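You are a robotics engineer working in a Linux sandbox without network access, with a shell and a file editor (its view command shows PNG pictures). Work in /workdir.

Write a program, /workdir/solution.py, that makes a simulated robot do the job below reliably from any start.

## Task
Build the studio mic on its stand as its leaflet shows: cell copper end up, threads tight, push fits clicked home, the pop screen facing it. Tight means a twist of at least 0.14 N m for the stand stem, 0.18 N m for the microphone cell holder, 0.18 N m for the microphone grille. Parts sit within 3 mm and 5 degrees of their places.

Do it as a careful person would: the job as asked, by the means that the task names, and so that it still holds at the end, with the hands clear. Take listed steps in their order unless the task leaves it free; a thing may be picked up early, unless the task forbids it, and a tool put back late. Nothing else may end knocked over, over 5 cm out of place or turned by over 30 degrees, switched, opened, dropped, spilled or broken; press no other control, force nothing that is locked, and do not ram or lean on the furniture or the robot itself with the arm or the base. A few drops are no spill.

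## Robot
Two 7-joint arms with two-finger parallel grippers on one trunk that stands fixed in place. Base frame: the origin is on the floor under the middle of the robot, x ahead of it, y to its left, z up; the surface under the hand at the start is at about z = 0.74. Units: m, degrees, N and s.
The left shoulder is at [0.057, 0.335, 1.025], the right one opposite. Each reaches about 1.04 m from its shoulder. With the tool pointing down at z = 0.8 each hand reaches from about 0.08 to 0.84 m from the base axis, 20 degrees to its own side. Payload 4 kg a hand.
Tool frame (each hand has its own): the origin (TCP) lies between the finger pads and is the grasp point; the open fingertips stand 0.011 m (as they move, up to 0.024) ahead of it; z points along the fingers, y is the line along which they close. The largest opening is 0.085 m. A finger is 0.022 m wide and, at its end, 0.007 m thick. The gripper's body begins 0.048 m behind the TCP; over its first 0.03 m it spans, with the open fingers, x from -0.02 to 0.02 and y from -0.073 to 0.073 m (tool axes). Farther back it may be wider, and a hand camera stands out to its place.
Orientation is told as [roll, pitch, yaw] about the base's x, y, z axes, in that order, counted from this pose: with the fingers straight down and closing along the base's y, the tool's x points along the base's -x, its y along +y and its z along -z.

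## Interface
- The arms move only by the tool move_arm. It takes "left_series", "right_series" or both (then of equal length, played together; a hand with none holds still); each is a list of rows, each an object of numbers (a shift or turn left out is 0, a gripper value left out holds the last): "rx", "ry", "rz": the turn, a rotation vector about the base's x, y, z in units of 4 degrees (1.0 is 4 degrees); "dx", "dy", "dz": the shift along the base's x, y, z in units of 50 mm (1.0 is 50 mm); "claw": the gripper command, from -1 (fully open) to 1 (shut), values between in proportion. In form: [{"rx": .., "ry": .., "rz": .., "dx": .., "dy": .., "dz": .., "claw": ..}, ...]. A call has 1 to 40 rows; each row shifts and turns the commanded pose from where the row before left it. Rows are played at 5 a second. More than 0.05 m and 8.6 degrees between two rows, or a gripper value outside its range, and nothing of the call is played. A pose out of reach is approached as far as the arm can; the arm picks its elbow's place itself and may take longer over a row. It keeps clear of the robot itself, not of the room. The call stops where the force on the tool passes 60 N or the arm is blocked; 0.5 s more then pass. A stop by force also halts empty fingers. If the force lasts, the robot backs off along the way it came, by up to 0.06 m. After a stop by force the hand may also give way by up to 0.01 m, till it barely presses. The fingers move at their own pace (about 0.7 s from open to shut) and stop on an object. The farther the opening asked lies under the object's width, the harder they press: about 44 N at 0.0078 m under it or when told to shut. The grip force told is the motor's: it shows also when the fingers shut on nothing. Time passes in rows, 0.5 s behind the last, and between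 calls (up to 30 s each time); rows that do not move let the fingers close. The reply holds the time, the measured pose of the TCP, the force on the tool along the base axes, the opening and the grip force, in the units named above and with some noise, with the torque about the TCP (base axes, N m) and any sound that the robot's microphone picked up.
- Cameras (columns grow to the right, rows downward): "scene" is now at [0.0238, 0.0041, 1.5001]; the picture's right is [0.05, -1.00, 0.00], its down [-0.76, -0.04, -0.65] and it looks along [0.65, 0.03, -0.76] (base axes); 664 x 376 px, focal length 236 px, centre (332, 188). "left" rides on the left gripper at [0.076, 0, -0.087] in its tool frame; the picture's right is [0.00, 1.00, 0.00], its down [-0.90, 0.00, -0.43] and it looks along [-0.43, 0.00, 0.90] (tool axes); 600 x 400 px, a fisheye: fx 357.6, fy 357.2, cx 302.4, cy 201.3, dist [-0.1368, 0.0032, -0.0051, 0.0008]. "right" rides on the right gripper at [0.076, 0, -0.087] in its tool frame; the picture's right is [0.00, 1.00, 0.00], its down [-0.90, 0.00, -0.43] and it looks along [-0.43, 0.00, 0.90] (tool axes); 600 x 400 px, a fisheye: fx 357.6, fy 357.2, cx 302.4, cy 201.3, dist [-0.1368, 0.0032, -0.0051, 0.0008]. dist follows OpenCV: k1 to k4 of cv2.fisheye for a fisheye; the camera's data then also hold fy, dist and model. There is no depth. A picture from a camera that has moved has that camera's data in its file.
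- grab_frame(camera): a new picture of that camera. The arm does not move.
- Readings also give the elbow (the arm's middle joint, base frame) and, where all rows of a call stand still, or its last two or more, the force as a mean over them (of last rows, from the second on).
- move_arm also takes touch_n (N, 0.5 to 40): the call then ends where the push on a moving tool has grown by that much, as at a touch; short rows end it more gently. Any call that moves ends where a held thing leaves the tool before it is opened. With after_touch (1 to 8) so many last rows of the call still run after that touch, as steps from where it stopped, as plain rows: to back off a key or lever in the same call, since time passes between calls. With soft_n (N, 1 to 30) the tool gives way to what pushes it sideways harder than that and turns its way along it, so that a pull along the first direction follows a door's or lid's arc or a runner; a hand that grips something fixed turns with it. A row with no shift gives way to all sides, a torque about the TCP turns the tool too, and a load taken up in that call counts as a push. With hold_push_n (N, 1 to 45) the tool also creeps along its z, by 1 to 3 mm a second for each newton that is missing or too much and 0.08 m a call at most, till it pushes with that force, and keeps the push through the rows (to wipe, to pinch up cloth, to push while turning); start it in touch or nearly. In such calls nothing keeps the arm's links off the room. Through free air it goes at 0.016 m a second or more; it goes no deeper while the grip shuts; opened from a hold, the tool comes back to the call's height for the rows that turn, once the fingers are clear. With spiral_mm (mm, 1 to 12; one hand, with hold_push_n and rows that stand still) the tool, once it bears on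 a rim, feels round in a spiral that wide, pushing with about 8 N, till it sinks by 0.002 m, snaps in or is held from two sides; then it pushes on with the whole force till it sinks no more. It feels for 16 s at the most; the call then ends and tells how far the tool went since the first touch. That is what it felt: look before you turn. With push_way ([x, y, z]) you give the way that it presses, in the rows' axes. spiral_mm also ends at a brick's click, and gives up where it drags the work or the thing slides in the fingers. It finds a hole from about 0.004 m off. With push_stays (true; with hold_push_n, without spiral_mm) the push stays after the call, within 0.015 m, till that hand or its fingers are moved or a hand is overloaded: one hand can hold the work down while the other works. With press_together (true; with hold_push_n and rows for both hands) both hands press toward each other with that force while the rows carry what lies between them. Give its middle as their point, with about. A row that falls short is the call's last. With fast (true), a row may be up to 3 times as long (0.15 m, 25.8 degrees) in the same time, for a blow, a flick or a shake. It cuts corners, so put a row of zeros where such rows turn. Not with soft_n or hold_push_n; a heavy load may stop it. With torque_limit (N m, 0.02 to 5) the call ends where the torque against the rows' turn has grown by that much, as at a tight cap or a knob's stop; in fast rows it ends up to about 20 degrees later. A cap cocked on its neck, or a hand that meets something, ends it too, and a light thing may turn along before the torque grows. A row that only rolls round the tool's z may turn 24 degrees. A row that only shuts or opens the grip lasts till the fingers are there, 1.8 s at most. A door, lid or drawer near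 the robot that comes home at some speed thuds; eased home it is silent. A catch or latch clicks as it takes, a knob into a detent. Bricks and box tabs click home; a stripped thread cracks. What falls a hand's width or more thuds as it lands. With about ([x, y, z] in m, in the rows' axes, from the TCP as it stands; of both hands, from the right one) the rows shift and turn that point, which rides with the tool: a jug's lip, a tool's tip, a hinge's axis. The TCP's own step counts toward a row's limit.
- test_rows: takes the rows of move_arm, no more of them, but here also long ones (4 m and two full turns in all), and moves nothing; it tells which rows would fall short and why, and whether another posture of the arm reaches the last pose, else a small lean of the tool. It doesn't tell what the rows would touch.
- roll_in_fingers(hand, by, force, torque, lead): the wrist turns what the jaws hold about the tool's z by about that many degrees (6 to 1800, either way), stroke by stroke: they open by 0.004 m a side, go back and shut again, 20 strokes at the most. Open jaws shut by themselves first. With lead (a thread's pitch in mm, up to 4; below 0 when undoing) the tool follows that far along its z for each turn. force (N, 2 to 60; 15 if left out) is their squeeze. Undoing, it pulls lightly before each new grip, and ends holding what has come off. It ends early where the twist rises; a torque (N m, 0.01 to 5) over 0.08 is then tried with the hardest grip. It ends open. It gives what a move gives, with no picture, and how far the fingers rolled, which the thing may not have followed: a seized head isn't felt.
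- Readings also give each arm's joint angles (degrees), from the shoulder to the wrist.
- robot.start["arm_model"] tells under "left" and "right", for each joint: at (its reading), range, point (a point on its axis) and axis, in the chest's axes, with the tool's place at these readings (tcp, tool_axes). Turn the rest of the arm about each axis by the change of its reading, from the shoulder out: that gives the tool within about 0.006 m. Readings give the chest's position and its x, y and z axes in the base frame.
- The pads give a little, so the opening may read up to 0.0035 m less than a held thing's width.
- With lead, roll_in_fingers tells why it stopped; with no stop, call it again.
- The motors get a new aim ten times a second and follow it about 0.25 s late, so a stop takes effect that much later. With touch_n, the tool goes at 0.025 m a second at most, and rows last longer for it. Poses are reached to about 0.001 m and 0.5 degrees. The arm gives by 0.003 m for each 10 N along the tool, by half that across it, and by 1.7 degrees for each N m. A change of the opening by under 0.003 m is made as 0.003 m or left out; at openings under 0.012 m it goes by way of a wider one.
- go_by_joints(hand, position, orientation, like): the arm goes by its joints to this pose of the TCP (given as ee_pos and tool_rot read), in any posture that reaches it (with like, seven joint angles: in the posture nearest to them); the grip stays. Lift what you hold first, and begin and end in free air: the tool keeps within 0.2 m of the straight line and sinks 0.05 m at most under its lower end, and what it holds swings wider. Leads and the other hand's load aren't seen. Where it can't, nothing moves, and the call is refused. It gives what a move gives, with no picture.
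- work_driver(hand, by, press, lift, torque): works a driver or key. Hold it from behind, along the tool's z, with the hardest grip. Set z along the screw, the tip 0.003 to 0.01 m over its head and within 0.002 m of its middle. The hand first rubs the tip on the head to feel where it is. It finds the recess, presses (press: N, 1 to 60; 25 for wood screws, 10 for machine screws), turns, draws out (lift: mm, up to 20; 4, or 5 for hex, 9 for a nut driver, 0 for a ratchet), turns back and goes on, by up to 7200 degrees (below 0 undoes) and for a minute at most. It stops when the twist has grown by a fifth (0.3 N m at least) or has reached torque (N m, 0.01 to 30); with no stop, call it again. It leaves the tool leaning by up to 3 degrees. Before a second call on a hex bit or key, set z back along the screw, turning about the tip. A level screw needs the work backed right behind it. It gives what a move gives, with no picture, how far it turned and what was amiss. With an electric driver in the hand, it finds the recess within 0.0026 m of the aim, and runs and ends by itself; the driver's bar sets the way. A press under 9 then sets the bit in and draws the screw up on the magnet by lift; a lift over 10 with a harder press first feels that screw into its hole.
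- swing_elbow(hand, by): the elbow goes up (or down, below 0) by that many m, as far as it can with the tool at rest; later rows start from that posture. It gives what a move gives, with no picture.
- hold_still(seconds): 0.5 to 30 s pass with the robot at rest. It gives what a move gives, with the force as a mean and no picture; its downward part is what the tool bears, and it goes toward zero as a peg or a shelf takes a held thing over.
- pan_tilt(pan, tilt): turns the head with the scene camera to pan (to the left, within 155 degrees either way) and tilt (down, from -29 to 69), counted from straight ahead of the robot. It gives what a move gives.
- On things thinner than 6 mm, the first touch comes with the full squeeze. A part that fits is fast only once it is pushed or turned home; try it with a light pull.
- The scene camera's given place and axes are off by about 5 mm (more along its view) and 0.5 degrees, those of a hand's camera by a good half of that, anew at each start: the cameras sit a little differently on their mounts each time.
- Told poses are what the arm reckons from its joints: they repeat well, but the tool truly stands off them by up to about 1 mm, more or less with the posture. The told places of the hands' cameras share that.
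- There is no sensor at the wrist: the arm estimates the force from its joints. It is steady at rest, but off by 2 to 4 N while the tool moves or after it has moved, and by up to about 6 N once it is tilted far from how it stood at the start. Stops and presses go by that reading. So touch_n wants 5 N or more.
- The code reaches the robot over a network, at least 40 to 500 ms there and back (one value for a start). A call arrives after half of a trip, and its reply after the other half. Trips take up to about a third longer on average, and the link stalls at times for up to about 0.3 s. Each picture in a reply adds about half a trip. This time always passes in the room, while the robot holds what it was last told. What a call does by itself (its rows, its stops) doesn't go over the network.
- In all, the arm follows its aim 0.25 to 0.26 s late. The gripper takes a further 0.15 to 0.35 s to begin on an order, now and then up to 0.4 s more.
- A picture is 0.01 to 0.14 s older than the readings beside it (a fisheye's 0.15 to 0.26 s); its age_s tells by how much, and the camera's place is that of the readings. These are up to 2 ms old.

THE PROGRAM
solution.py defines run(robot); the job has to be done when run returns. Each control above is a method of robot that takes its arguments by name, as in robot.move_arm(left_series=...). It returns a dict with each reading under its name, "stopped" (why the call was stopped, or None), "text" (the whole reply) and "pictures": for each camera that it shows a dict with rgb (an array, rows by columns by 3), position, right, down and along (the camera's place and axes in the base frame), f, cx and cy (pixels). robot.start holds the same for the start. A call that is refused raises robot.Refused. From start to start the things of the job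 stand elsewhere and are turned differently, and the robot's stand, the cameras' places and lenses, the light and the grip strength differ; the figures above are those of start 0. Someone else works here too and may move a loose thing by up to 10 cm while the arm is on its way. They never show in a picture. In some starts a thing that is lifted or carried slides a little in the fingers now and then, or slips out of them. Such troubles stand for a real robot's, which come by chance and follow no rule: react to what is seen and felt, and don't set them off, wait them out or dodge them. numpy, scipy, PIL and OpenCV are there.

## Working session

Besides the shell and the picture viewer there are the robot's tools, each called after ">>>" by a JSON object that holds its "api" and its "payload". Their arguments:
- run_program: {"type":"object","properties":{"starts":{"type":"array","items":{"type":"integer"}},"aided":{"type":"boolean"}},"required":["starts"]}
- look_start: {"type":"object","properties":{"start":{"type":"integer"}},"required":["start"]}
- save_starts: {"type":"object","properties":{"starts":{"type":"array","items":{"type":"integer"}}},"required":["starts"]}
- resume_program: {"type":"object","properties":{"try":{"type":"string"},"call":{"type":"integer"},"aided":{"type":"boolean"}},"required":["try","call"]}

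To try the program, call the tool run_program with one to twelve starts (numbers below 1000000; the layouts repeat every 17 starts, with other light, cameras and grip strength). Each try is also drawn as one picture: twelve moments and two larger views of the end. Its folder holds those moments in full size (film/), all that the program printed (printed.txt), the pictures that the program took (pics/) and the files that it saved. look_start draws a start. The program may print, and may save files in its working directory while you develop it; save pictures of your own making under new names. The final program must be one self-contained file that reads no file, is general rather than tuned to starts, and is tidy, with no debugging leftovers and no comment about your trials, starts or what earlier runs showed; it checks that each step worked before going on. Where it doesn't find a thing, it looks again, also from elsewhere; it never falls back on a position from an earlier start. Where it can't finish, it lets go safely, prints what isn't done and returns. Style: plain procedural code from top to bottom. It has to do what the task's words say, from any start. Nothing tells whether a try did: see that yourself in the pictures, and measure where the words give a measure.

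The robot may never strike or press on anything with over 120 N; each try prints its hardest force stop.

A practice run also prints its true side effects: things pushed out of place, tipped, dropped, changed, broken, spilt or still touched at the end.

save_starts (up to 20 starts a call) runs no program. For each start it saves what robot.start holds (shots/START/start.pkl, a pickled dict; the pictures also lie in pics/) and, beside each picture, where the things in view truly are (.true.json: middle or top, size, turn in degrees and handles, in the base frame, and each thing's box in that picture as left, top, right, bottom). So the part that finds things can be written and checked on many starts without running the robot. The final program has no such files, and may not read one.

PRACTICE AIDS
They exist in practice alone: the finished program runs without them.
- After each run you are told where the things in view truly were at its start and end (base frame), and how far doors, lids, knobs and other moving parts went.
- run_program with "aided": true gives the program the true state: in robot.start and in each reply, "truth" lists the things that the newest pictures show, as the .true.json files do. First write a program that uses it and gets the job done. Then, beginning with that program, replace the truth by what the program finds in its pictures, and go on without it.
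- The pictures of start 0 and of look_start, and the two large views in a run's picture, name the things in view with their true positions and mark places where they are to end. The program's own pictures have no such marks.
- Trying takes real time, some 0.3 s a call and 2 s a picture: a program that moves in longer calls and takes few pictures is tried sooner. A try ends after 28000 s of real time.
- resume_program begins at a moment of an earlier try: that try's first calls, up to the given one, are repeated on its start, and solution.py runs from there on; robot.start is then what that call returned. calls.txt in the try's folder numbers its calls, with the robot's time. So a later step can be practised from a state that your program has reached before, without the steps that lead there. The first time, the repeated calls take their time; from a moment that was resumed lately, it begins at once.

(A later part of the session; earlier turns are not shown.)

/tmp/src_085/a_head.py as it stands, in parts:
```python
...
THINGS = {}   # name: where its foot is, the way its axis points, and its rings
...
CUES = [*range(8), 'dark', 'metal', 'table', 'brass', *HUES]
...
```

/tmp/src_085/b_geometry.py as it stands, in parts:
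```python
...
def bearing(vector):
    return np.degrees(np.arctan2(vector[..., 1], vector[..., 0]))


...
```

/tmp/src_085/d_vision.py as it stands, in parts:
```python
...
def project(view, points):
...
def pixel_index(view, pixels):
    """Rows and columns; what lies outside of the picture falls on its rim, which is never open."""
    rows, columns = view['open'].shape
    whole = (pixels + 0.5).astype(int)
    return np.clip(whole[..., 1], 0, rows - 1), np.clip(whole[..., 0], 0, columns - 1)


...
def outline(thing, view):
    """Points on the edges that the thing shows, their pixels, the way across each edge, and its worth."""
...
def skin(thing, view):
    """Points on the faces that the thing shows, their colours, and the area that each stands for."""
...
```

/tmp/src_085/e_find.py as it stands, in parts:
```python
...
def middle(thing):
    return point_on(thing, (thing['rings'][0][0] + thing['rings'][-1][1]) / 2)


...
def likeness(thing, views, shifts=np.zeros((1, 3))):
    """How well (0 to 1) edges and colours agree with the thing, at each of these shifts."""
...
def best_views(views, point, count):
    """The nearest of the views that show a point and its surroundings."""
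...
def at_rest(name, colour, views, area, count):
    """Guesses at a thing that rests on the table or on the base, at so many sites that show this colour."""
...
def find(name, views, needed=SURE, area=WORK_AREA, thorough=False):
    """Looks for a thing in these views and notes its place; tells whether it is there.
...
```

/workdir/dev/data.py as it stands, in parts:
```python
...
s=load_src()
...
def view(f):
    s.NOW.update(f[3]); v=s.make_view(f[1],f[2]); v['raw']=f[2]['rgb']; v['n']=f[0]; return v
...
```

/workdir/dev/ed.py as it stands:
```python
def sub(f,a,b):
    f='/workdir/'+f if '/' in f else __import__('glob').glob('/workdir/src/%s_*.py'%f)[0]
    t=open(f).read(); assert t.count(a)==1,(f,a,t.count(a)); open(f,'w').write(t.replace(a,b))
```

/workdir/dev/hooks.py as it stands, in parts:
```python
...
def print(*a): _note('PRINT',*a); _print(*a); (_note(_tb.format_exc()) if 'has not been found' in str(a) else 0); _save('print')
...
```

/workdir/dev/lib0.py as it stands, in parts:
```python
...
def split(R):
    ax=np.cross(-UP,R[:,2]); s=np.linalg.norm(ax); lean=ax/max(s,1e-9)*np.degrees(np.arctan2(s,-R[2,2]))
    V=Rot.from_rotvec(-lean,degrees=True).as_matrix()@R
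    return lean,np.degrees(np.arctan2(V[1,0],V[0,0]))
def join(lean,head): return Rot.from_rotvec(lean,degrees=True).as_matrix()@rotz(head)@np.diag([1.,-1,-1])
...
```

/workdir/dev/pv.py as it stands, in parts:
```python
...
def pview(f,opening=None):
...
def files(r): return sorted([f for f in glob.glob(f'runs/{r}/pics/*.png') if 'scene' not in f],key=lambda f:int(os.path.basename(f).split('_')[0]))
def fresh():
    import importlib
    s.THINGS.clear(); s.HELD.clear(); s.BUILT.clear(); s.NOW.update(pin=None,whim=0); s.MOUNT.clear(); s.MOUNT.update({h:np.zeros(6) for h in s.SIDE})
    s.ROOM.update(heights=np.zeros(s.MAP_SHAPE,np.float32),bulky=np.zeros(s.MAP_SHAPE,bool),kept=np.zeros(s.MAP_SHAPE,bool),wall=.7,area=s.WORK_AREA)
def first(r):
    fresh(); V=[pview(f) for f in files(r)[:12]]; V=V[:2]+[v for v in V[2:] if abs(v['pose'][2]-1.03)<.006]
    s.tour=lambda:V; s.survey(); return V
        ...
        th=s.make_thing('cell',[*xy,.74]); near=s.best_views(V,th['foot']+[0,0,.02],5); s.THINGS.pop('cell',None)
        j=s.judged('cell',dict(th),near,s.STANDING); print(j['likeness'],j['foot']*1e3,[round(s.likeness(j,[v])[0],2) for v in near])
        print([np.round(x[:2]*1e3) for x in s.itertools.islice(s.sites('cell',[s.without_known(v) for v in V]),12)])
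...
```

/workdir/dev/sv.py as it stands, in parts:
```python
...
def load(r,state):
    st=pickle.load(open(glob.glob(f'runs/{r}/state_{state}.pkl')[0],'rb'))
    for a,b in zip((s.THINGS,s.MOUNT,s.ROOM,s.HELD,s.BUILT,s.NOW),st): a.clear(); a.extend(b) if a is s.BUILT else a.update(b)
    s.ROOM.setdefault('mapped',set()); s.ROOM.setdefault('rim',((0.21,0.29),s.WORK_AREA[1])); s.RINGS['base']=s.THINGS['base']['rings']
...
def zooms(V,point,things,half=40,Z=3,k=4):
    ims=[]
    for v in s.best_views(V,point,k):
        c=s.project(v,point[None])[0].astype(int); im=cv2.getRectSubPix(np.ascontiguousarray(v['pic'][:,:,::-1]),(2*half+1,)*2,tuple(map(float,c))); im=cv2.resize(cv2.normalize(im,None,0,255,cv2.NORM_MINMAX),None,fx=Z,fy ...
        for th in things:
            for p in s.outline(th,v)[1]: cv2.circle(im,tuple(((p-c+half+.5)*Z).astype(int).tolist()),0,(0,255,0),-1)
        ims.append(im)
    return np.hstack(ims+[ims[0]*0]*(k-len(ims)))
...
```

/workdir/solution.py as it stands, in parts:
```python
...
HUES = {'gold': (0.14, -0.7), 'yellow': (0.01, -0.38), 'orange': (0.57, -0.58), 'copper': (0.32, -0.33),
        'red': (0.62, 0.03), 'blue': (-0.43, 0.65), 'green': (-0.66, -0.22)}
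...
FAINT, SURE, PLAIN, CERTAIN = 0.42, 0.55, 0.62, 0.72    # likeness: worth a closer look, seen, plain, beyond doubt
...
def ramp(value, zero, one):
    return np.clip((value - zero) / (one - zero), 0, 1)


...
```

View /workdir/runs/085_start187/film.png

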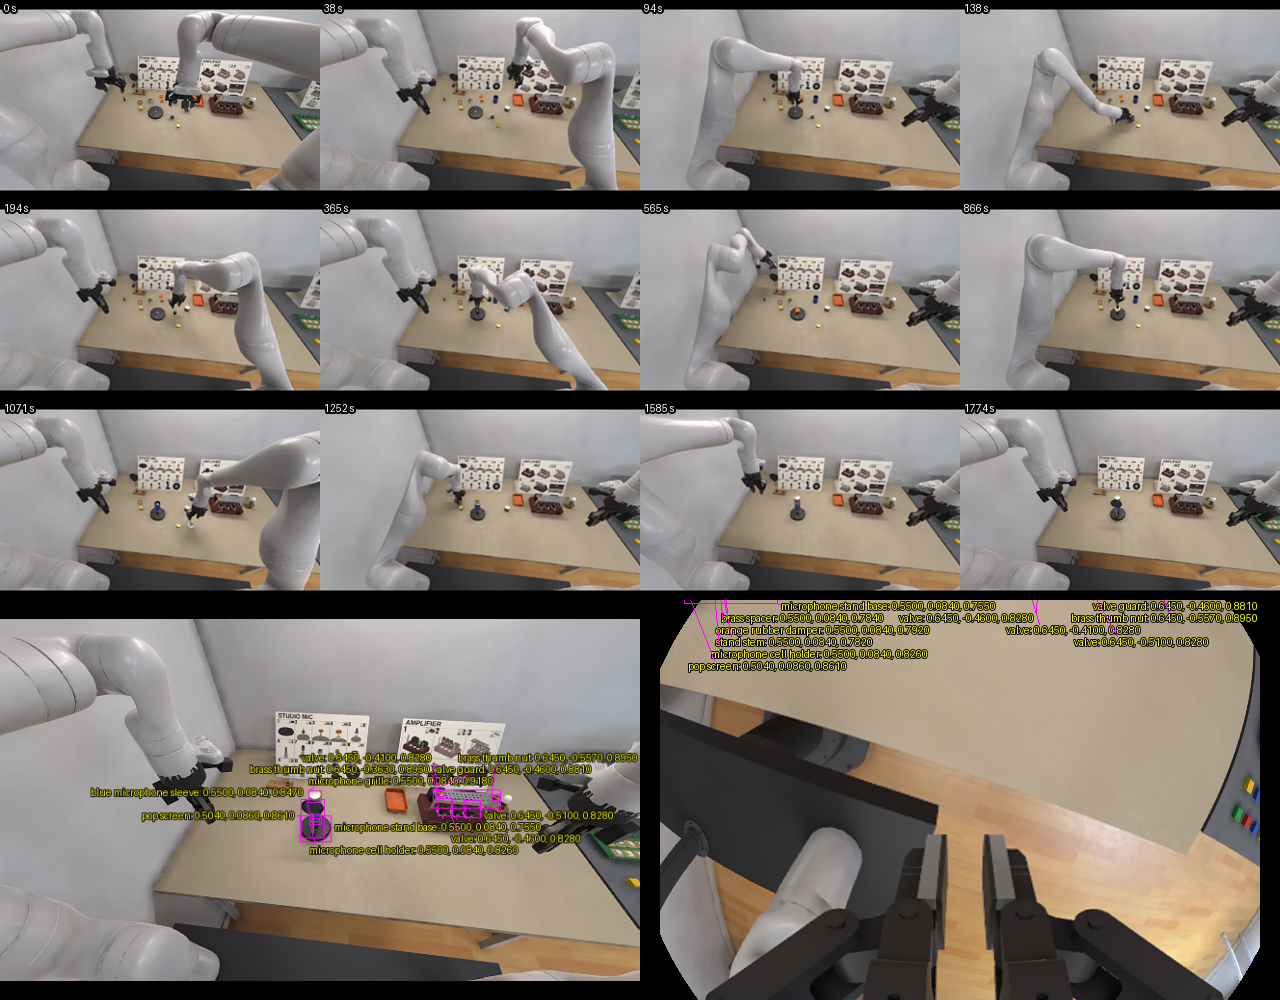

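>>> {"api": "run_program", "payload": {"starts": [189,192,195,198,199,203]}}

```text
start 189: the program ran to its end; ended at 2071 s after 1072 calls; force stops 0; side effects: none; picture: runs/086_start189/film.png
truly, at the start (base frame, m): microphone stand base middle [0.624, 0.016, 0.755], turned -90.0 degrees; brass spacer middle [0.461, -0.047, 0.744], turned -5.0 degrees; orange rubber damper middle [0.511, 0.143, 0.744], turned -3.0 degrees; copper-topped cell middle [0.432, 0.187, 0.765], turned -107.0 degrees; red trim ring middle [0.623, 0.149, 0.744], turned 6.0 degrees; yellow foam liner middle [0.624, -0.13, 0.754], turned 5.0 degrees; stand stem middle [0.413, -0.232, 0.753], turned -98.0 degrees; microphone cell holder middle [0.522, 0.007, 0.761], turned -90.0 degrees; blue microphone sleeve middle [0.532, -0.225, 0.761], turned -164.0 degrees; microphone preamplifier middle [0.606, 0.274, 0.759], turned 96.0 degrees; microphone capsule middle [0.675, -0.118, 0.751], turned -68.0 degrees; microphone grille middle [0.654, -0.228, 0.763], turned 65.0 degrees; pop screen middle [0.702, 0.251, 0.855], turned -84.0 degrees; peg board middle [0.705, 0.226, 0.754], turned -84.0 degrees; brass thumb nut middle [0.595, -0.463, 0.895], turned -90.0 degrees
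truly, at the end (base frame, m): microphone stand base middle [0.613, 0.008, 0.755], turned -90.0 degrees; red trim ring middle [0.613, 0.008, 0.89], turned 178.0 degrees; stand stem middle [0.613, 0.008, 0.782], turned -2.0 degrees; microphone cell holder middle [0.613, 0.008, 0.826], turned -2.0 degrees; blue microphone sleeve middle [0.613, 0.008, 0.847], turned 68.0 degrees; microphone preamplifier middle [0.613, 0.008, 0.893], turned -27.0 degrees; microphone grille middle [0.613, 0.008, 0.918], turned -18.0 degrees; pop screen middle [0.567, 0.008, 0.861], turned 92.0 degrees; brass thumb nut middle [0.595, -0.463, 0.895], turned -90.0 degrees; valve guard middle [0.595, -0.56, 0.881], turned -90.0 degrees; valve middle [0.595, -0.51, 0.828], turned -90.0 degrees; valve middle [0.595, -0.56, 0.828], turned -90.0 degrees; brass thumb nut middle [0.595, -0.657, 0.895], turned -90.0 degrees; valve middle [0.595, -0.61, 0.828], turned -90.0 degrees; valve amplifier volume knob middle [0.55, -0.648, 0.767], turned to 0.0 degrees (shut -135.0, open 135.0); valve amplifier middle [0.627, -0.56, 0.82], turned -90.0 degrees
truly, parts that move: valve amplifier volume knob turns from -135 (shut) to 135 (open) degrees: 0 at the start, 0 to 0 on the way, 0 at the end
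sleeve: the fingers did not get hold of the preamp
sleeve: the sleeve is neither to be seen nor on the stand
sleeve: the sleeve is neither to be seen nor on the stand
the microphone is built

start 192: the program ran to its end; ended at 1782 s after 870 calls; force stops 0; side effects: none; picture: runs/086_start192/film.png
truly, at the start (base frame, m): microphone stand base middle [0.647, 0.007, 0.755], turned -83.0 degrees; brass spacer middle [0.449, 0.09, 0.744], turned 121.0 degrees; orange rubber damper middle [0.489, 0.018, 0.744], turned -100.0 degrees; copper-topped cell middle [0.492, 0.05, 0.765], turned -71.0 degrees; red trim ring middle [0.472, 0.163, 0.744], turned -97.0 degrees; yellow foam liner middle [0.491, -0.048, 0.754], turned -35.0 degrees; stand stem middle [0.527, -0.143, 0.753], turned -132.0 degrees; microphone cell holder middle [0.602, 0.314, 0.761], turned -169.0 degrees; blue microphone sleeve middle [0.531, -0.273, 0.761], turned 39.0 degrees; microphone preamplifier middle [0.511, 0.271, 0.759], turned -10.0 degrees; microphone capsule middle [0.706, -0.093, 0.751], turned -78.0 degrees; microphone grille middle [0.408, -0.123, 0.763], turned -1.0 degrees; pop screen middle [0.69, 0.206, 0.855], turned -95.0 degrees; peg board middle [0.688, 0.181, 0.754], turned -95.0 degrees
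truly, at the end (base frame, m): microphone stand base middle [0.616, 0.002, 0.755], turned -83.0 degrees; red trim ring middle [0.616, 0.002, 0.89], turned 50.0 degrees; microphone cell holder middle [0.616, 0.002, 0.826], turned -144.0 degrees; blue microphone sleeve middle [0.616, 0.002, 0.847], turned -100.0 degrees; microphone preamplifier middle [0.616, 0.002, 0.893], turned 179.0 degrees; microphone grille middle [0.616, 0.002, 0.918], turned -39.0 degrees; pop screen middle [0.57, -0.003, 0.861], turned 96.0 degrees; brass thumb nut middle [0.595, -0.463, 0.895], turned -90.0 degrees; valve guard middle [0.595, -0.56, 0.881], turned -90.0 degrees; valve middle [0.595, -0.51, 0.828], turned -90.0 degrees; valve middle [0.595, -0.56, 0.828], turned -90.0 degrees; brass thumb nut middle [0.595, -0.657, 0.895], turned -90.0 degrees; valve middle [0.595, -0.61, 0.828], turned -90.0 degrees; valve amplifier volume knob middle [0.55, -0.648, 0.767], turned to 0.0 degrees (shut -135.0, open 135.0); valve amplifier middle [0.627, -0.56, 0.82], turned -90.0 degrees
truly, parts that move: valve amplifier volume knob turns from -135 (shut) to 135 (open) degrees: 0 at the start, 0 to 0 on the way, 0 at the end
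capsule: the fingers did not get hold of the capsule
the microphone is built

start 195: the program ran to its end; ended at 2194 s after 1133 calls; force stops 0; side effects: none; picture: runs/086_start195/film.png
truly, at the start (base frame, m): microphone stand base middle [0.432, -0.208, 0.755], turned 107.0 degrees; brass spacer middle [0.66, 0.005, 0.744], turned 14.0 degrees; orange rubber damper middle [0.543, -0.046, 0.744], turned 75.0 degrees; copper-topped cell middle [0.536, 0.133, 0.765], turned -96.0 degrees; red trim ring middle [0.471, 0.054, 0.744], turned -137.0 degrees; yellow foam liner middle [0.717, -0.004, 0.754], turned 36.0 degrees; stand stem middle [0.751, -0.091, 0.753], turned 104.0 degrees; microphone cell holder middle [0.427, 0.19, 0.761], turned 40.0 degrees; blue microphone sleeve middle [0.62, 0.143, 0.761], turned -46.0 degrees; microphone preamplifier middle [0.575, 0.231, 0.759], turned 30.0 degrees; microphone capsule middle [0.62, -0.109, 0.751], turned 40.0 degrees; microphone grille middle [0.698, -0.245, 0.763], turned -143.0 degrees; pop screen middle [0.726, 0.223, 0.855], turned -80.0 degrees; brass thumb nut middle [0.645, -0.463, 0.895], turned -90.0 degrees
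truly, at the end (base frame, m): microphone stand base middle [0.42, -0.187, 0.755], turned 104.0 degrees; orange rubber damper middle [0.42, -0.188, 0.792], turned 67.0 degrees; red trim ring middle [0.42, -0.187, 0.89], turned 46.0 degrees; stand stem middle [0.42, -0.187, 0.782], turned -146.0 degrees; microphone cell holder middle [0.42, -0.187, 0.826], turned -180.0 degrees; blue microphone sleeve middle [0.42, -0.187, 0.847], turned -7.0 degrees; microphone preamplifier middle [0.42, -0.187, 0.893], turned -74.0 degrees; microphone grille middle [0.42, -0.187, 0.918], turned -112.0 degrees; pop screen middle [0.464, -0.176, 0.861], turned -76.0 degrees; brass thumb nut middle [0.645, -0.463, 0.895], turned -90.0 degrees; valve guard middle [0.645, -0.56, 0.881], turned -90.0 degrees; valve middle [0.645, -0.51, 0.828], turned -90.0 degrees; valve middle [0.645, -0.56, 0.828], turned -90.0 degrees; brass thumb nut middle [0.645, -0.657, 0.895], turned -90.0 degrees; valve middle [0.645, -0.61, 0.828], turned -90.0 degrees
sleeve: the sleeve is not where it was
preamp: it slipped out of the fingers
the microphone is built

start 198: the program ran to its end; ended at 1837 s after 929 calls; force stops 0; side effects: none; picture: runs/086_start198/film.png
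truly, at the start (base frame, m): microphone stand base middle [0.628, -0.008, 0.755], turned -83.0 degrees; brass spacer middle [0.484, 0.108, 0.744], turned 118.0 degrees; orange rubber damper middle [0.404, 0.008, 0.744], turned 67.0 degrees; copper-topped cell middle [0.757, 0.184, 0.765], turned -91.0 degrees; red trim ring middle [0.51, -0.122, 0.744], turned 118.0 degrees; yellow foam liner middle [0.738, 0.078, 0.754], turned 83.0 degrees; stand stem middle [0.658, -0.151, 0.753], turned 114.0 degrees; microphone cell holder middle [0.505, -0.017, 0.761], turned 7.0 degrees; blue microphone sleeve middle [0.577, 0.121, 0.761], turned -115.0 degrees; microphone preamplifier middle [0.465, 0.191, 0.759], turned -161.0 degrees; microphone capsule middle [0.712, -0.215, 0.751], turned -51.0 degrees; microphone grille middle [0.563, -0.289, 0.763], turned 11.0 degrees; pop screen middle [0.707, 0.205, 0.855], turned -90.0 degrees; brass thumb nut middle [0.595, -0.463, 0.895], turned -90.0 degrees
truly, at the end (base frame, m): microphone stand base middle [0.608, -0.009, 0.755], turned -83.0 degrees; red trim ring middle [0.608, -0.009, 0.89], turned -65.0 degrees; stand stem middle [0.608, -0.009, 0.782], turned -63.0 degrees; microphone cell holder middle [0.608, -0.009, 0.826], turned 143.0 degrees; blue microphone sleeve middle [0.608, -0.009, 0.847], turned -124.0 degrees; microphone preamplifier middle [0.608, -0.009, 0.893], turned 91.0 degrees; microphone grille middle [0.608, -0.009, 0.918], turned -17.0 degrees; pop screen middle [0.562, -0.014, 0.861], turned 97.0 degrees; brass thumb nut middle [0.595, -0.463, 0.895], turned -90.0 degrees; valve guard middle [0.595, -0.56, 0.881], turned -90.0 degrees; valve middle [0.595, -0.51, 0.828], turned -90.0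 degrees; valve middle [0.595, -0.56, 0.828], turned -90.0 degrees; brass thumb nut middle [0.595, -0.657, 0.895], turned -90.0 degrees; valve middle [0.595, -0.61, 0.828], turned -90.0 degrees; valve amplifier volume knob middle [0.55, -0.648, 0.767], turned to 0.0 degrees (shut -135.0, open 135.0); valve amplifier middle [0.627, -0.56, 0.82], turned -90.0 degrees
truly, parts that move: valve amplifier volume knob turns from -135 (shut) to 135 (open) degrees: 0 at the start, 0 to 0 on the way, 0 at the end
the microphone is built

start 199: the program ran to its end; ended at 1923 s after 883 calls; force stops 0; side effects: none; picture: runs/086_start199/film.png
truly, at the start (base frame, m): microphone stand base middle [0.652, -0.036, 0.755], turned -31.0 degrees; brass spacer middle [0.46, 0.083, 0.744], turned -47.0 degrees; orange rubber damper middle [0.744, -0.25, 0.744], turned -147.0 degrees; copper-topped cell middle [0.559, 0.133, 0.765], turned -160.0 degrees; red trim ring middle [0.463, 0.154, 0.744], turned 141.0 degrees; yellow foam liner middle [0.549, -0.178, 0.754], turned -169.0 degrees; stand stem middle [0.633, -0.176, 0.753], turned 175.0 degrees; microphone cell holder middle [0.627, 0.192, 0.761], turned 74.0 degrees; blue microphone sleeve middle [0.508, -0.256, 0.761], turned 115.0 degrees; microphone preamplifier middle [0.425, 0.005, 0.759], turned -142.0 degrees; microphone capsule middle [0.488, 0.016, 0.751], turned -77.0 degrees; microphone grille middle [0.428, -0.113, 0.763], turned -178.0 degrees; pop screen middle [0.709, 0.192, 0.855], turned -87.0 degrees; brass thumb nut middle [0.595, -0.463, 0.895], turned -90.0 degrees; orange tray middle [0.677, -0.35, 0.754], turned -90.0 degrees; valve middle [0.595, -0.51, 0.828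], turned -90.0 degrees
truly, at the end (base frame, m): microphone stand base middle [0.609, -0.016, 0.755], turned -32.0 degrees; red trim ring middle [0.609, -0.016, 0.89], turned 27.0 degrees; stand stem middle [0.609, -0.016, 0.782], turned 44.0 degrees; microphone cell holder middle [0.609, -0.016, 0.826], turned -126.0 degrees; blue microphone sleeve middle [0.609, -0.016, 0.847], turned -76.0 degrees; microphone preamplifier middle [0.609, -0.016, 0.893], turned 63.0 degrees; microphone grille middle [0.609, -0.016, 0.918], turned 152.0 degrees; pop screen middle [0.585, -0.055, 0.861], turned 149.0 degrees; brass thumb nut middle [0.595, -0.463, 0.895], turned -90.0 degrees; valve guard middle [0.595, -0.56, 0.881], turned -90.0 degrees; valve middle [0.595, -0.51, 0.828], turned -90.0 degrees; valve middle [0.595, -0.56, 0.828], turned -90.0 degrees; brass thumb nut middle [0.595, -0.657, 0.895], turned -90.0 degrees; valve middle [0.595, -0.61, 0.828], turned -90.0 degrees; valve amplifier volume knob middle [0.55, -0.648, 0.767], turned to 0.0 degrees (shut -135.0, open 135.0); valve amplifier middle [0.627, -0.56, 0.82], turned -90.0 degrees
truly, parts that move: valve amplifier volume knob turns from -135 (shut) to 135 (open) degrees: 0 at the start, 0 to 0 on the way, 0 at the end
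sleeve: the fingers did not get hold of the preamp
the microphone is built

start 203: the program ran to its end; ended at 1786 s after 998 calls; force stops 0; side effects: none; picture: runs/086_start203/film.png
truly, at the start (base frame, m): microphone stand base middle [0.604, -0.014, 0.755], turned 81.0 degrees; brass spacer middle [0.608, 0.312, 0.744], turned -135.0 degrees; orange rubber damper middle [0.495, 0.0, 0.744], turned -5.0 degrees; copper-topped cell middle [0.742, -0.061, 0.765], turned 42.0 degrees; red trim ring middle [0.434, -0.034, 0.744], turned -101.0 degrees; yellow foam liner middle [0.56, 0.235, 0.754], turned -107.0 degrees; stand stem middle [0.731, -0.127, 0.753], turned -12.0 degrees; microphone cell holder middle [0.425, 0.216, 0.761], turned 175.0 degrees; blue microphone sleeve middle [0.623, 0.139, 0.761], turned -101.0 degrees; microphone preamplifier middle [0.485, 0.068, 0.759], turned -70.0 degrees; microphone capsule middle [0.564, -0.119, 0.751], turned 24.0 degrees; microphone grille middle [0.724, 0.007, 0.763], turned -16.0 degrees; pop screen middle [0.725, 0.164, 0.855], turned -101.0 degrees; brass thumb nut middle [0.595, -0.463, 0.895], turned -90.0 degrees; peg board middle [0.72, 0.14, 0.754], turned -101.0 degrees
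truly, at the end (base frame, m): microphone stand base middle [0.583, 0.035, 0.755], turned 73.0 degrees; brass spacer middle [0.583, 0.035, 0.784], turned -165.0 degrees; orange rubber damper middle [0.583, 0.035, 0.792], turned -10.0 degrees; red trim ring middle [0.583, 0.035, 0.89], turned 72.0 degrees; stand stem middle [0.583, 0.035, 0.782], turned 103.0 degrees; microphone cell holder middle [0.583, 0.035, 0.826], turned 49.0 degrees; blue microphone sleeve middle [0.583, 0.035, 0.847], turned -16.0 degrees; microphone preamplifier middle [0.583, 0.035, 0.893], turned -162.0 degrees; microphone grille middle [0.583, 0.035, 0.918], turned -35.0 degrees; pop screen middle [0.627, 0.021, 0.861], turned -107.0 degrees; brass thumb nut middle [0.595, -0.463, 0.895], turned -90.0 degrees; valve guard middle [0.595, -0.56, 0.881], turned -90.0 degrees; valve middle [0.595, -0.51, 0.828], turned -90.0 degrees; valve middle [0.595, -0.56, 0.828], turned -90.0 degrees; brass thumb nut middle [0.595, -0.657, 0.895], turned -90.0 degrees; valve middle [0.595, -0.61, 0.828], turned -90.0 degrees
screen: the screen does not go on
the microphone is built
```

```bash
cd /workdir; python3 - <<'E'
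import sys; sys.path.insert(0,'dev')
from pv import *
for r in('086_start189','086_start199'):
    L=[(int(os.path.basename(f).split('_')[0]),json.load(open(f[:-4]+'.json'))['position'][2]) for f in files(r)]
    print(r,' '.join('%d%s'%(n,'T' if z>1.1 else '') for n,z in L if 250<n<800))
E
```

```text
086_start189 257 274 278 297 314 318 338 358 362 381 402 419 437 445 455 470 486 489 504 520 534 550T 553T 556T 561T 567T 571T 578T 581T 584T 588T 592T 595T 606 612 618 636T 640T 643T 647T 651T 655T 662T 665T 668T 672T 677T 680T 690 696 702 722T 725T 728T 732T 737T 740T 747T 750T 753T 757T 762T 766T 778 784 790 797
086_start199 272 287 308 313 336 354 358 378 401 412 433T 436T 439T 443T 449T 452T 460T 463T 466T 470T 474T 477T 488 494 501 510 527 532 542 555 575 579 593 608 619 638 643 652 660 674 679 700 715 719 744 759 765 789
```

```bash
cd /workdir; python3 - <<'E'
import cv2,glob,numpy as np
def im(r,n):
    i=cv2.imread(glob.glob(f'runs/{r}/pics/{n}_*.png')[0]); cv2.putText(i,str(n),(60,40),0,1.2,(0,255,0),3); return cv2.resize(i,(390,260),interpolation=cv2.INTER_AREA)
L=[im('086_start189',n) for n in(486,489,504,520,534,550,553,556,606,612,618,690)]+[im('086_start199',n) for n in(401,412,488,510)]
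cv2.imwrite('v/a.png',np.vstack([np.hstack(L[i:i+4]) for i in range(0,16,4)]))
E
```

```text
(no output)
```

View /workdir/v/a.png

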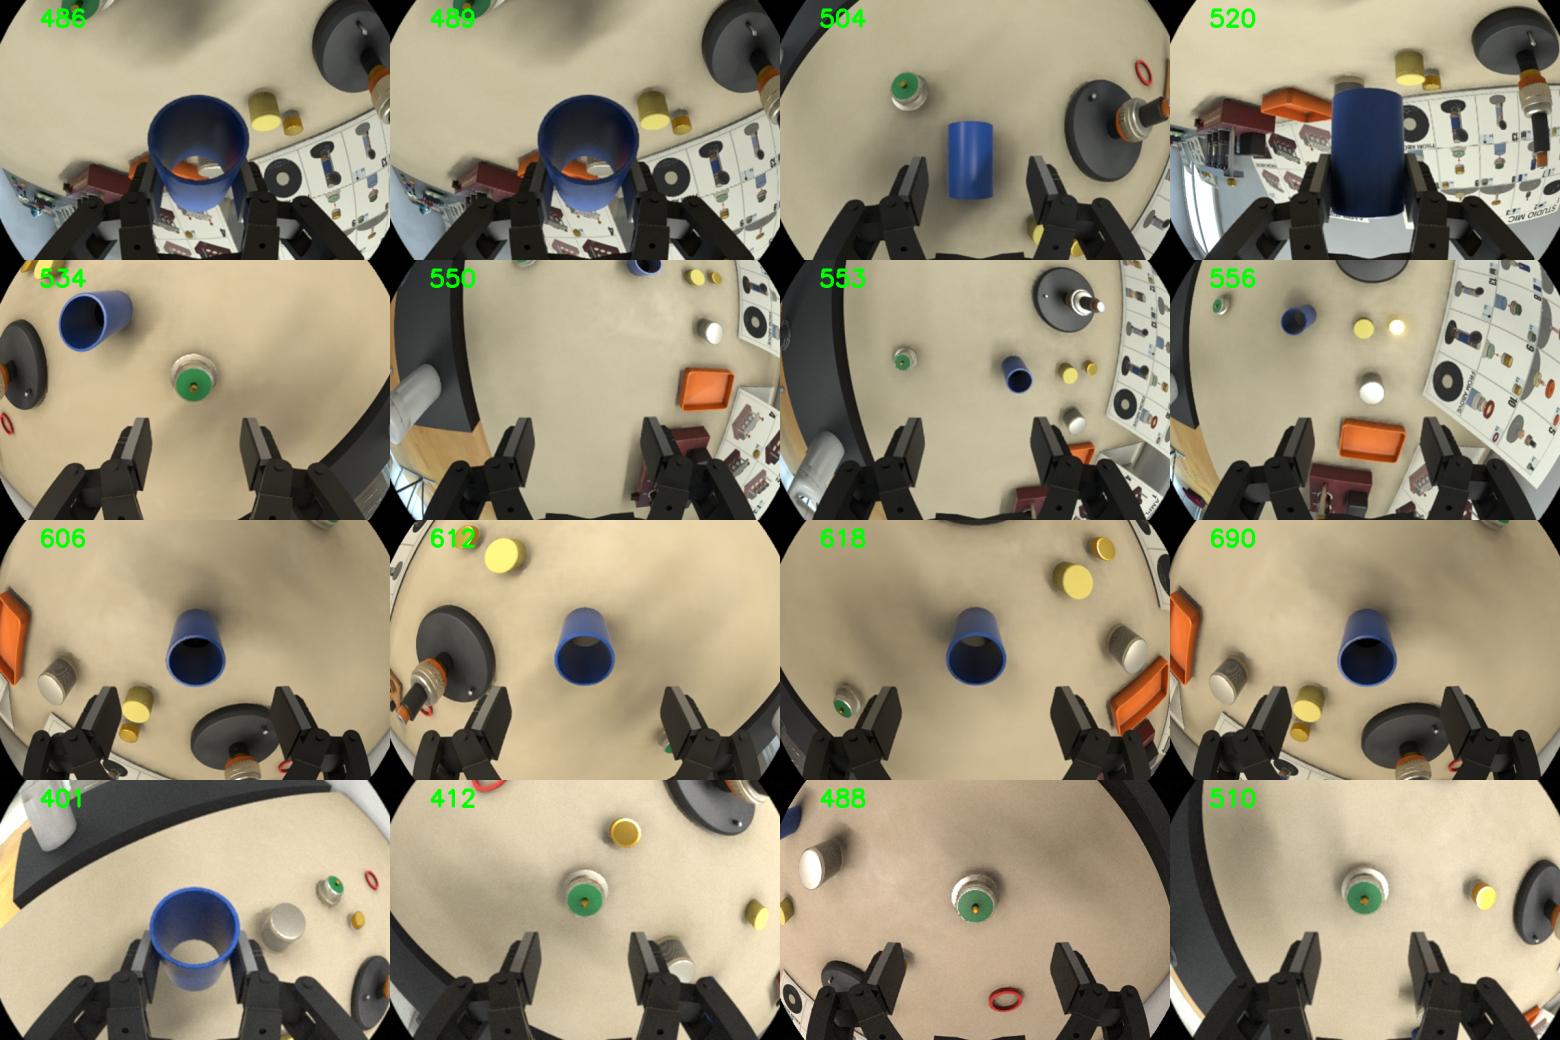

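```bash
cd /workdir; cat > /tmp/c11.py <<'E'
import sys; sys.path.insert(0,'dev')
from pv import *
from sv import zooms
r='086_start189'; V0=first(r); print({n:round(float(t.get('likeness',0)),2) for n,t in s.THINGS.items()})
V=[pview(f) for f in files(r) if 550<=int(os.path.basename(f).split('_')[0])<=618]
for n in('stem','spacer','damper','holder','cell','sleeve','preamp'): s.THINGS.pop(n)
def parts(thing,view):
    edges,_,normals,worth=s.outline(thing,view); faces,colours,areas=s.skin(thing,view)
    e=view['cues'][(np.rint(s.bearing(normals)/22.5).astype(int)%8,*s.pixel_index(view,s.project(view,edges)))]@worth/worth.sum()/255
    ix=s.pixel_index(view,s.project(view,faces)); t=np.log(view['rgb'][ix]); q=lambda a:np.round(np.percentile(a,[15,50,85]),2)
    return view['n'],'edge %.2f blue %.2f'%(e,view['cues'][s.CUES.index('blue')][ix]@areas/areas.sum()/255),q(t[:,0]-t[:,1]),q(t[:,2]-t[:,1]),q(t[:,1])
for W in(V[:12],V):
    s.THINGS.pop('sleeve',0); s.find('sleeve',W,.3,thorough=True); th=s.THINGS['sleeve']; print(th['likeness'],th['foot'],th['axis'])
    for v in s.best_views(W,s.middle(th),5): print(*parts(th,v))
cv2.imwrite('v/a.png',zooms(V,s.middle(th),[th],80,2,5))
pickle.dump((V,s.THINGS,s.MOUNT,s.ROOM),open('/tmp/p189.pkl','wb'))
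E
python3 /tmp/c11.py
```

```text
{'base': 0.73, 'damper': 0.89, 'ring': 0.84, 'preamp': 0.72, 'sleeve': 0.85, 'liner': 0.91, 'disc': 0.78, 'holder': 0.79, 'stem': 0.85, 'spacer': 0.83, 'capsule': 0.7, 'grille': 0.86, 'cell': 0.74, 'screen': 0.0}
0.6122990478252999 [ 0.52 -0.12  0.74] [0. 0. 1.]
550 edge 0.42 blue 0.12 [-0.17 -0.12 -0.07] [0.28 0.37 0.44] [-1.59 -0.63 -0.26]
556 edge 0.80 blue 0.27 [-0.24 -0.16 -0.08] [0.28 0.42 0.54] [-0.91 -0.72 -0.51]
567 edge 0.79 blue 0.59 [-0.32 -0.21 -0.12] [0.36 0.5  0.63] [-0.89 -0.71 -0.52]
553 edge 0.67 blue 0.25 [-0.18 -0.14 -0.08] [0.26 0.37 0.44] [-0.86 -0.48 -0.29]
571 edge 0.73 blue 0.72 [-0.36 -0.24 -0.12] [0.33 0.53 0.64] [-0.95 -0.71 -0.43]
0.5152261567515662 [ 0.52 -0.12  0.74] [ 0. -0.  1.]
618 edge 0.54 blue 0.37 [-0.42 -0.27 -0.06] [0.24 0.56 0.7 ] [-0.83 -0.67 -0.49]
612 edge 0.77 blue 0.52 [-0.48 -0.38 -0.14] [0.41 0.66 0.74] [-0.85 -0.57 -0.48]
606 edge 0.66 blue 0.49 [-0.33 -0.19 -0.12] [0.36 0.48 0.63] [-0.86 -0.55 -0.25]
550 edge 0.40 blue 0.12 [-0.16 -0.13 -0.07] [0.25 0.37 0.42] [-1.56 -0.61 -0.2 ]
556 edge 0.81 blue 0.29 [-0.26 -0.16 -0.09] [0.3  0.42 0.55] [-0.88 -0.71 -0.5 ]
```

View /workdir/v/a.png

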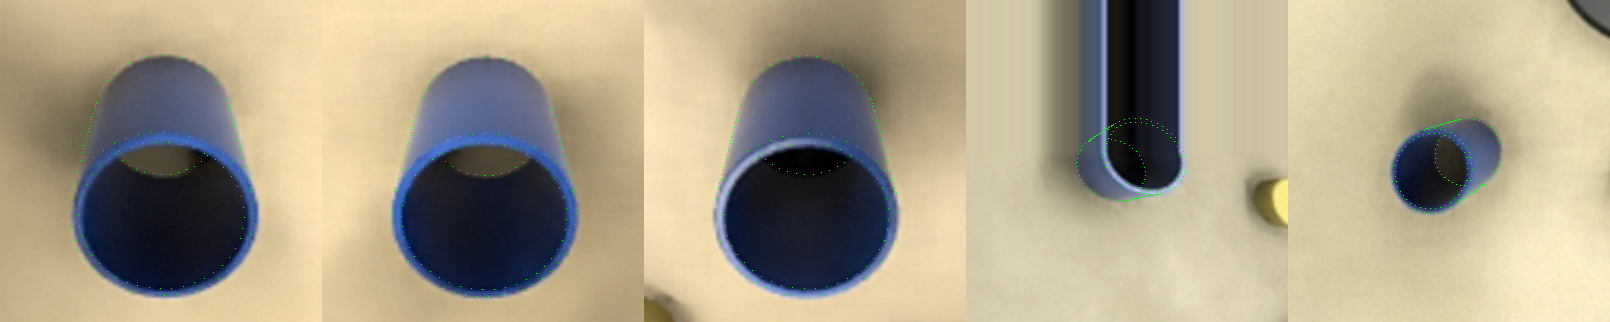

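```bash
cd /workdir; PYTHONPATH=dev python3 - <<'E'
from ed import sub
sub('d',"""    for colour, hue in HUES.items():
        x, y = (np.array(hue) / np.dot(hue, hue)).tolist()
        maps.append(ramp(abs(red * x + blue * y - 1), 0.6, 0.25) * ramp(abs(red * y - blue * x), 0.3, 0.1))
        if colour == 'gold':
            maps[-1] = np.maximum(maps[-1], 0.6 * ramp(light, 0.3, 0.45))
    shaded_green = ramp(red + blue, -0.06, -0.16) * ramp(red, 0.04, -0.02) * ramp(light, -0.2, -0.45)
    maps[-1] = np.maximum(maps[-1], shaded_green)
""","""    # Gold glares, glossy blue mirrors the table, and green fades in the shade.
    paled = {'gold': 0.6 * ramp(light, 0.3, 0.45), 'blue': 0.8 * ramp(blue - red, 0.35, 0.55),
             'green': ramp(red + blue, -0.06, -0.16) * ramp(red, 0.04, -0.02) * ramp(light, -0.2, -0.45)}
    for colour, hue in HUES.items():
        x, y = (np.array(hue) / np.dot(hue, hue)).tolist()
        pure = ramp(abs(red * x + blue * y - 1), 0.6, 0.25) * ramp(abs(red * y - blue * x), 0.3, 0.1)
        maps.append(np.maximum(pure, paled.get(colour, 0)))
""")
sub('g',"""    del THINGS[name]
    return views and find(name, views, SURE, np.add.outer""","""    needed = FAINT if THINGS.pop(name).get('likeness', 1) > SURE else SURE
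    return views and find(name, views, needed, np.add.outer""")
E
export OMP_NUM_THREADS=1; python3 /tmp/c11.py | cut -c1-260 > /tmp/o0 &
cat > /tmp/c12.py <<'E'
import sys; sys.path.insert(0,'dev')
from pv import *
for r in sys.argv[1:]:
    calls=[]; s.inspect=lambda n,v=():(calls.append(n),False)[1]
    V=first(r); t=s.THINGS['sleeve']; print(r[-3:],calls,set(s.LOOKS)-set(s.THINGS)-{'fallen disc'},'%.2f'%t['likeness'],np.round(s.middle(t)*1e3),round(s.bearing(t['axis']))%180,{n[:4]:round(float(t['likeness']),2) for n,t in s.THINGS.items() if t.get('likeness',1)<.66},flush=True)
E
python3 /tmp/c12.py $(cd runs; ls -d 085*); wait; python3 /tmp/c12.py $(cd runs; ls -d 086*); cat /tmp/o0
cat src/*.py > solution.py; python3 - <<'E'
import ast,re
t=open('solution.py').read(); tree=ast.parse(t)
names=[n.name for n in tree.body if isinstance(n,ast.FunctionDef)]+[x.id for n in tree.body if isinstance(n,ast.Assign) for x in ast.walk(n.targets[0]) if isinstance(x,ast.Name)]
print('unused',[n for n in names if len(re.findall(r'\b%s\b'%n,t))<2],'dup',{n for n in names if names.count(n)>1},'long',[l for l in t.splitlines() if len(l)>120],len(t.splitlines()))
for f in [n for n in tree.body if isinstance(n,ast.FunctionDef)]:
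    st={x.id for x in ast.walk(f) if isinstance(x,ast.Name) and isinstance(x.ctx,ast.Store)}|{a.arg for a in f.args.args}; ld={x.id for x in ast.walk(f) if isinstance(x,ast.Name) and isinstance(x.ctx,ast.Load)}
    if st-ld-{'_'}: print(f.name,st-ld)
print(re.findall(r'.*(?:open\(|truth|pickle|imwrite).*',t))
E
```

```text
187 [] set() 0.71 [696. -53. 773.] 96 {}
188 [] set() 0.88 [ 440. -144.  761.] 161 {'cell': 0.64}
190 [] set() 0.80 [425.  20. 761.] 82 {'prea': 0.64}
191 [] set() 0.84 [493. 131. 761.] 63 {}
193 [] set() 0.86 [537. 153. 761.] 76 {}
194 [] set() 0.87 [528. 183. 761.] 33 {}
189 [] set() 0.86 [ 532. -225.  761.] 110 {}
192 [] set() 0.85 [ 530. -273.  761.] 128 {}
195 [] set() 0.79 [621. 144. 761.] 46 {}
198 ['cell', 'cell'] set() 0.87 [576. 122. 761.] 155 {'prea': 0.66, 'cell': 0.54}
199 [] set() 0.83 [ 507. -255.  761.] 24 {'base': 0.57}
203 [] set() 0.84 [623. 140. 761.] 168 {'base': 0.62}
{'base': 0.73, 'damper': 0.89, 'ring': 0.84, 'preamp': 0.72, 'sleeve': 0.86, 'liner': 0.91, 'disc': 0.78, 'holder': 0.79, 'stem': 0.85, 'spacer': 0.83, 'capsule': 0.69, 'grille': 0.86, 'cell': 0.74, 'screen': 0.0}
0.6995638267177465 [ 0.52 -0.12  0.74] [ 0. -0.  1.]
550 edge 0.42 blue 0.31 [-0.17 -0.13 -0.07] [0.28 0.37 0.43] [-1.56 -0.68 -0.2 ]
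556 edge 0.79 blue 0.51 [-0.24 -0.16 -0.08] [0.28 0.41 0.54] [-0.88 -0.71 -0.51]
567 edge 0.81 blue 0.74 [-0.31 -0.19 -0.1 ] [0.31 0.48 0.62] [-0.84 -0.69 -0.42]
553 edge 0.63 blue 0.50 [-0.18 -0.12 -0.07] [0.23 0.35 0.43] [-0.83 -0.45 -0.19]
571 edge 0.74 blue 0.81 [-0.36 -0.2  -0.11] [0.33 0.5  0.65] [-0.91 -0.66 -0.39]
0.6511393938573168 [ 0.52 -0.12  0.74] [ 0. -0.  1.]
618 edge 0.54 blue 0.57 [-0.42 -0.27 -0.06] [0.24 0.56 0.7 ] [-0.94 -0.67 -0.49]
612 edge 0.77 blue 0.75 [-0.48 -0.38 -0.14] [0.41 0.66 0.74] [-0.85 -0.57 -0.48]
606 edge 0.66 blue 0.70 [-0.33 -0.2  -0.12] [0.36 0.49 0.63] [-0.86 -0.55 -0.25]
550 edge 0.40 blue 0.32 [-0.16 -0.13 -0.07] [0.25 0.37 0.42] [-1.56 -0.61 -0.2 ]
556 edge 0.81 blue 0.51 [-0.25 -0.16 -0.09] [0.3  0.42 0.55] [-0.91 -0.71 -0.5 ]
unused [] dup set() long [] 1868
[]
```

```bash
cd /workdir; cat > /tmp/c13.py <<'E'
import sys; sys.path.insert(0,'dev')
from pv import *
from sv import zooms
def parts(thing,view):
    edges,_,normals,worth=s.outline(thing,view); faces,colours,areas=s.skin(thing,view); m=colours=='dark'; faces,areas=faces[m],areas[m]
    e=view['cues'][(np.rint(s.bearing(normals)/22.5).astype(int)%8,*s.pixel_index(view,s.project(view,edges)))]@worth/worth.sum()/255
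    ix=s.pixel_index(view,s.project(view,faces)); t=np.log(view['rgb'][ix]); q=lambda a:np.round(np.percentile(a,[15,50,85]),2)
    return view['camera'][0],'edge %.2f dark %.2f'%(e,view['cues'][s.CUES.index('dark')][ix]@areas/areas.sum()/255),q(t[:,0]-t[:,1]),q(t[:,2]-t[:,1]),q(t[:,1])
s.inspect=lambda n,v=():True
rows=[]
for r,n in(('086_start199','base'),('086_start203','base'),('086_start198','cell')):
    V=first(r); th=s.THINGS[n]; near=s.best_views(V,s.middle(th),5); print(r,n,'%.2f now %.2f'%(th['likeness'],s.likeness(th,near)[0]))
    for v in near: print(*parts(th,v))
    rows.append(zooms(V,s.middle(th),[th],75,2,5))
    if n=='base':
        fresh(); print('sites',[[round(float(g['likeness']),2) for g in G] for G in s.at_rest('base','dark',V,s.WORK_AREA,12)])
cv2.imwrite('v/a.png',np.vstack(rows))
E
python3 /tmp/c13.py
```

```text
086_start199 base 0.57 now 0.85
r edge 0.65 dark 0.48 [-0.08 -0.07 -0.06] [0.14 0.15 0.16] [-0.5  -0.4  -0.32]
r edge 0.79 dark 0.96 [-0.08 -0.07 -0.02] [0.03 0.15 0.16] [-0.84 -0.73 -0.55]
l edge 0.68 dark 0.84 [-0.07 -0.05 -0.01] [0.05 0.15 0.17] [-0.99 -0.55 -0.4 ]
r edge 0.87 dark 0.87 [-0.07 -0.07 -0.05] [0.05 0.14 0.15] [-1.06 -0.57 -0.45]
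l edge 0.85 dark 0.92 [-0.07 -0.06  0.  ] [0.06 0.14 0.16] [-1.09 -0.62 -0.5 ]
sites [[0.57], [], [], [], [], [], [], [], [], [], [], []]
086_start203 base 0.62 now 0.88
r edge 0.88 dark 0.88 [-0.07 -0.06 -0.01] [0.04 0.14 0.15] [-1.1  -0.57 -0.44]
l edge 0.79 dark 0.76 [-0.06 -0.06 -0.01] [0.04 0.15 0.16] [-0.97 -0.51 -0.35]
r edge 0.86 dark 0.99 [-0.07 -0.06 -0.02] [0.05 0.16 0.18] [-1.12 -0.9  -0.74]
l edge 0.85 dark 0.99 [-0.08 -0.07 -0.01] [0.03 0.15 0.17] [-1.14 -0.75 -0.62]
r edge 0.85 dark 0.94 [-0.08 -0.07 -0.02] [0.04 0.16 0.17] [-1.08 -0.94 -0.83]
sites [[0.62], [], [], [], [], [], [], [], [], [], [], []]
086_start198 cell 0.54 now 0.54
l edge 0.74 dark 0.42 [0.01 0.02 0.04] [-0.01 -0.01  0.01] [-0.71 -0.56 -0.34]
l edge 0.50 dark 0.78 [0.   0.01 0.02] [-0.03 -0.02 -0.01] [-1.01 -0.81 -0.43]
l edge 0.36 dark 0.44 [0.01 0.02 0.04] [-0.05 -0.03 -0.01] [-1.15 -0.52 -0.35]
l edge 0.52 dark 0.91 [-0.01  0.01  0.04] [-0.06 -0.02  0.01] [-1.37 -1.02 -0.55]
l edge 0.17 dark 0.29 [0.02 0.05 0.1 ] [-0.1  -0.06 -0.01] [-1.26 -0.66 -0.45]
```

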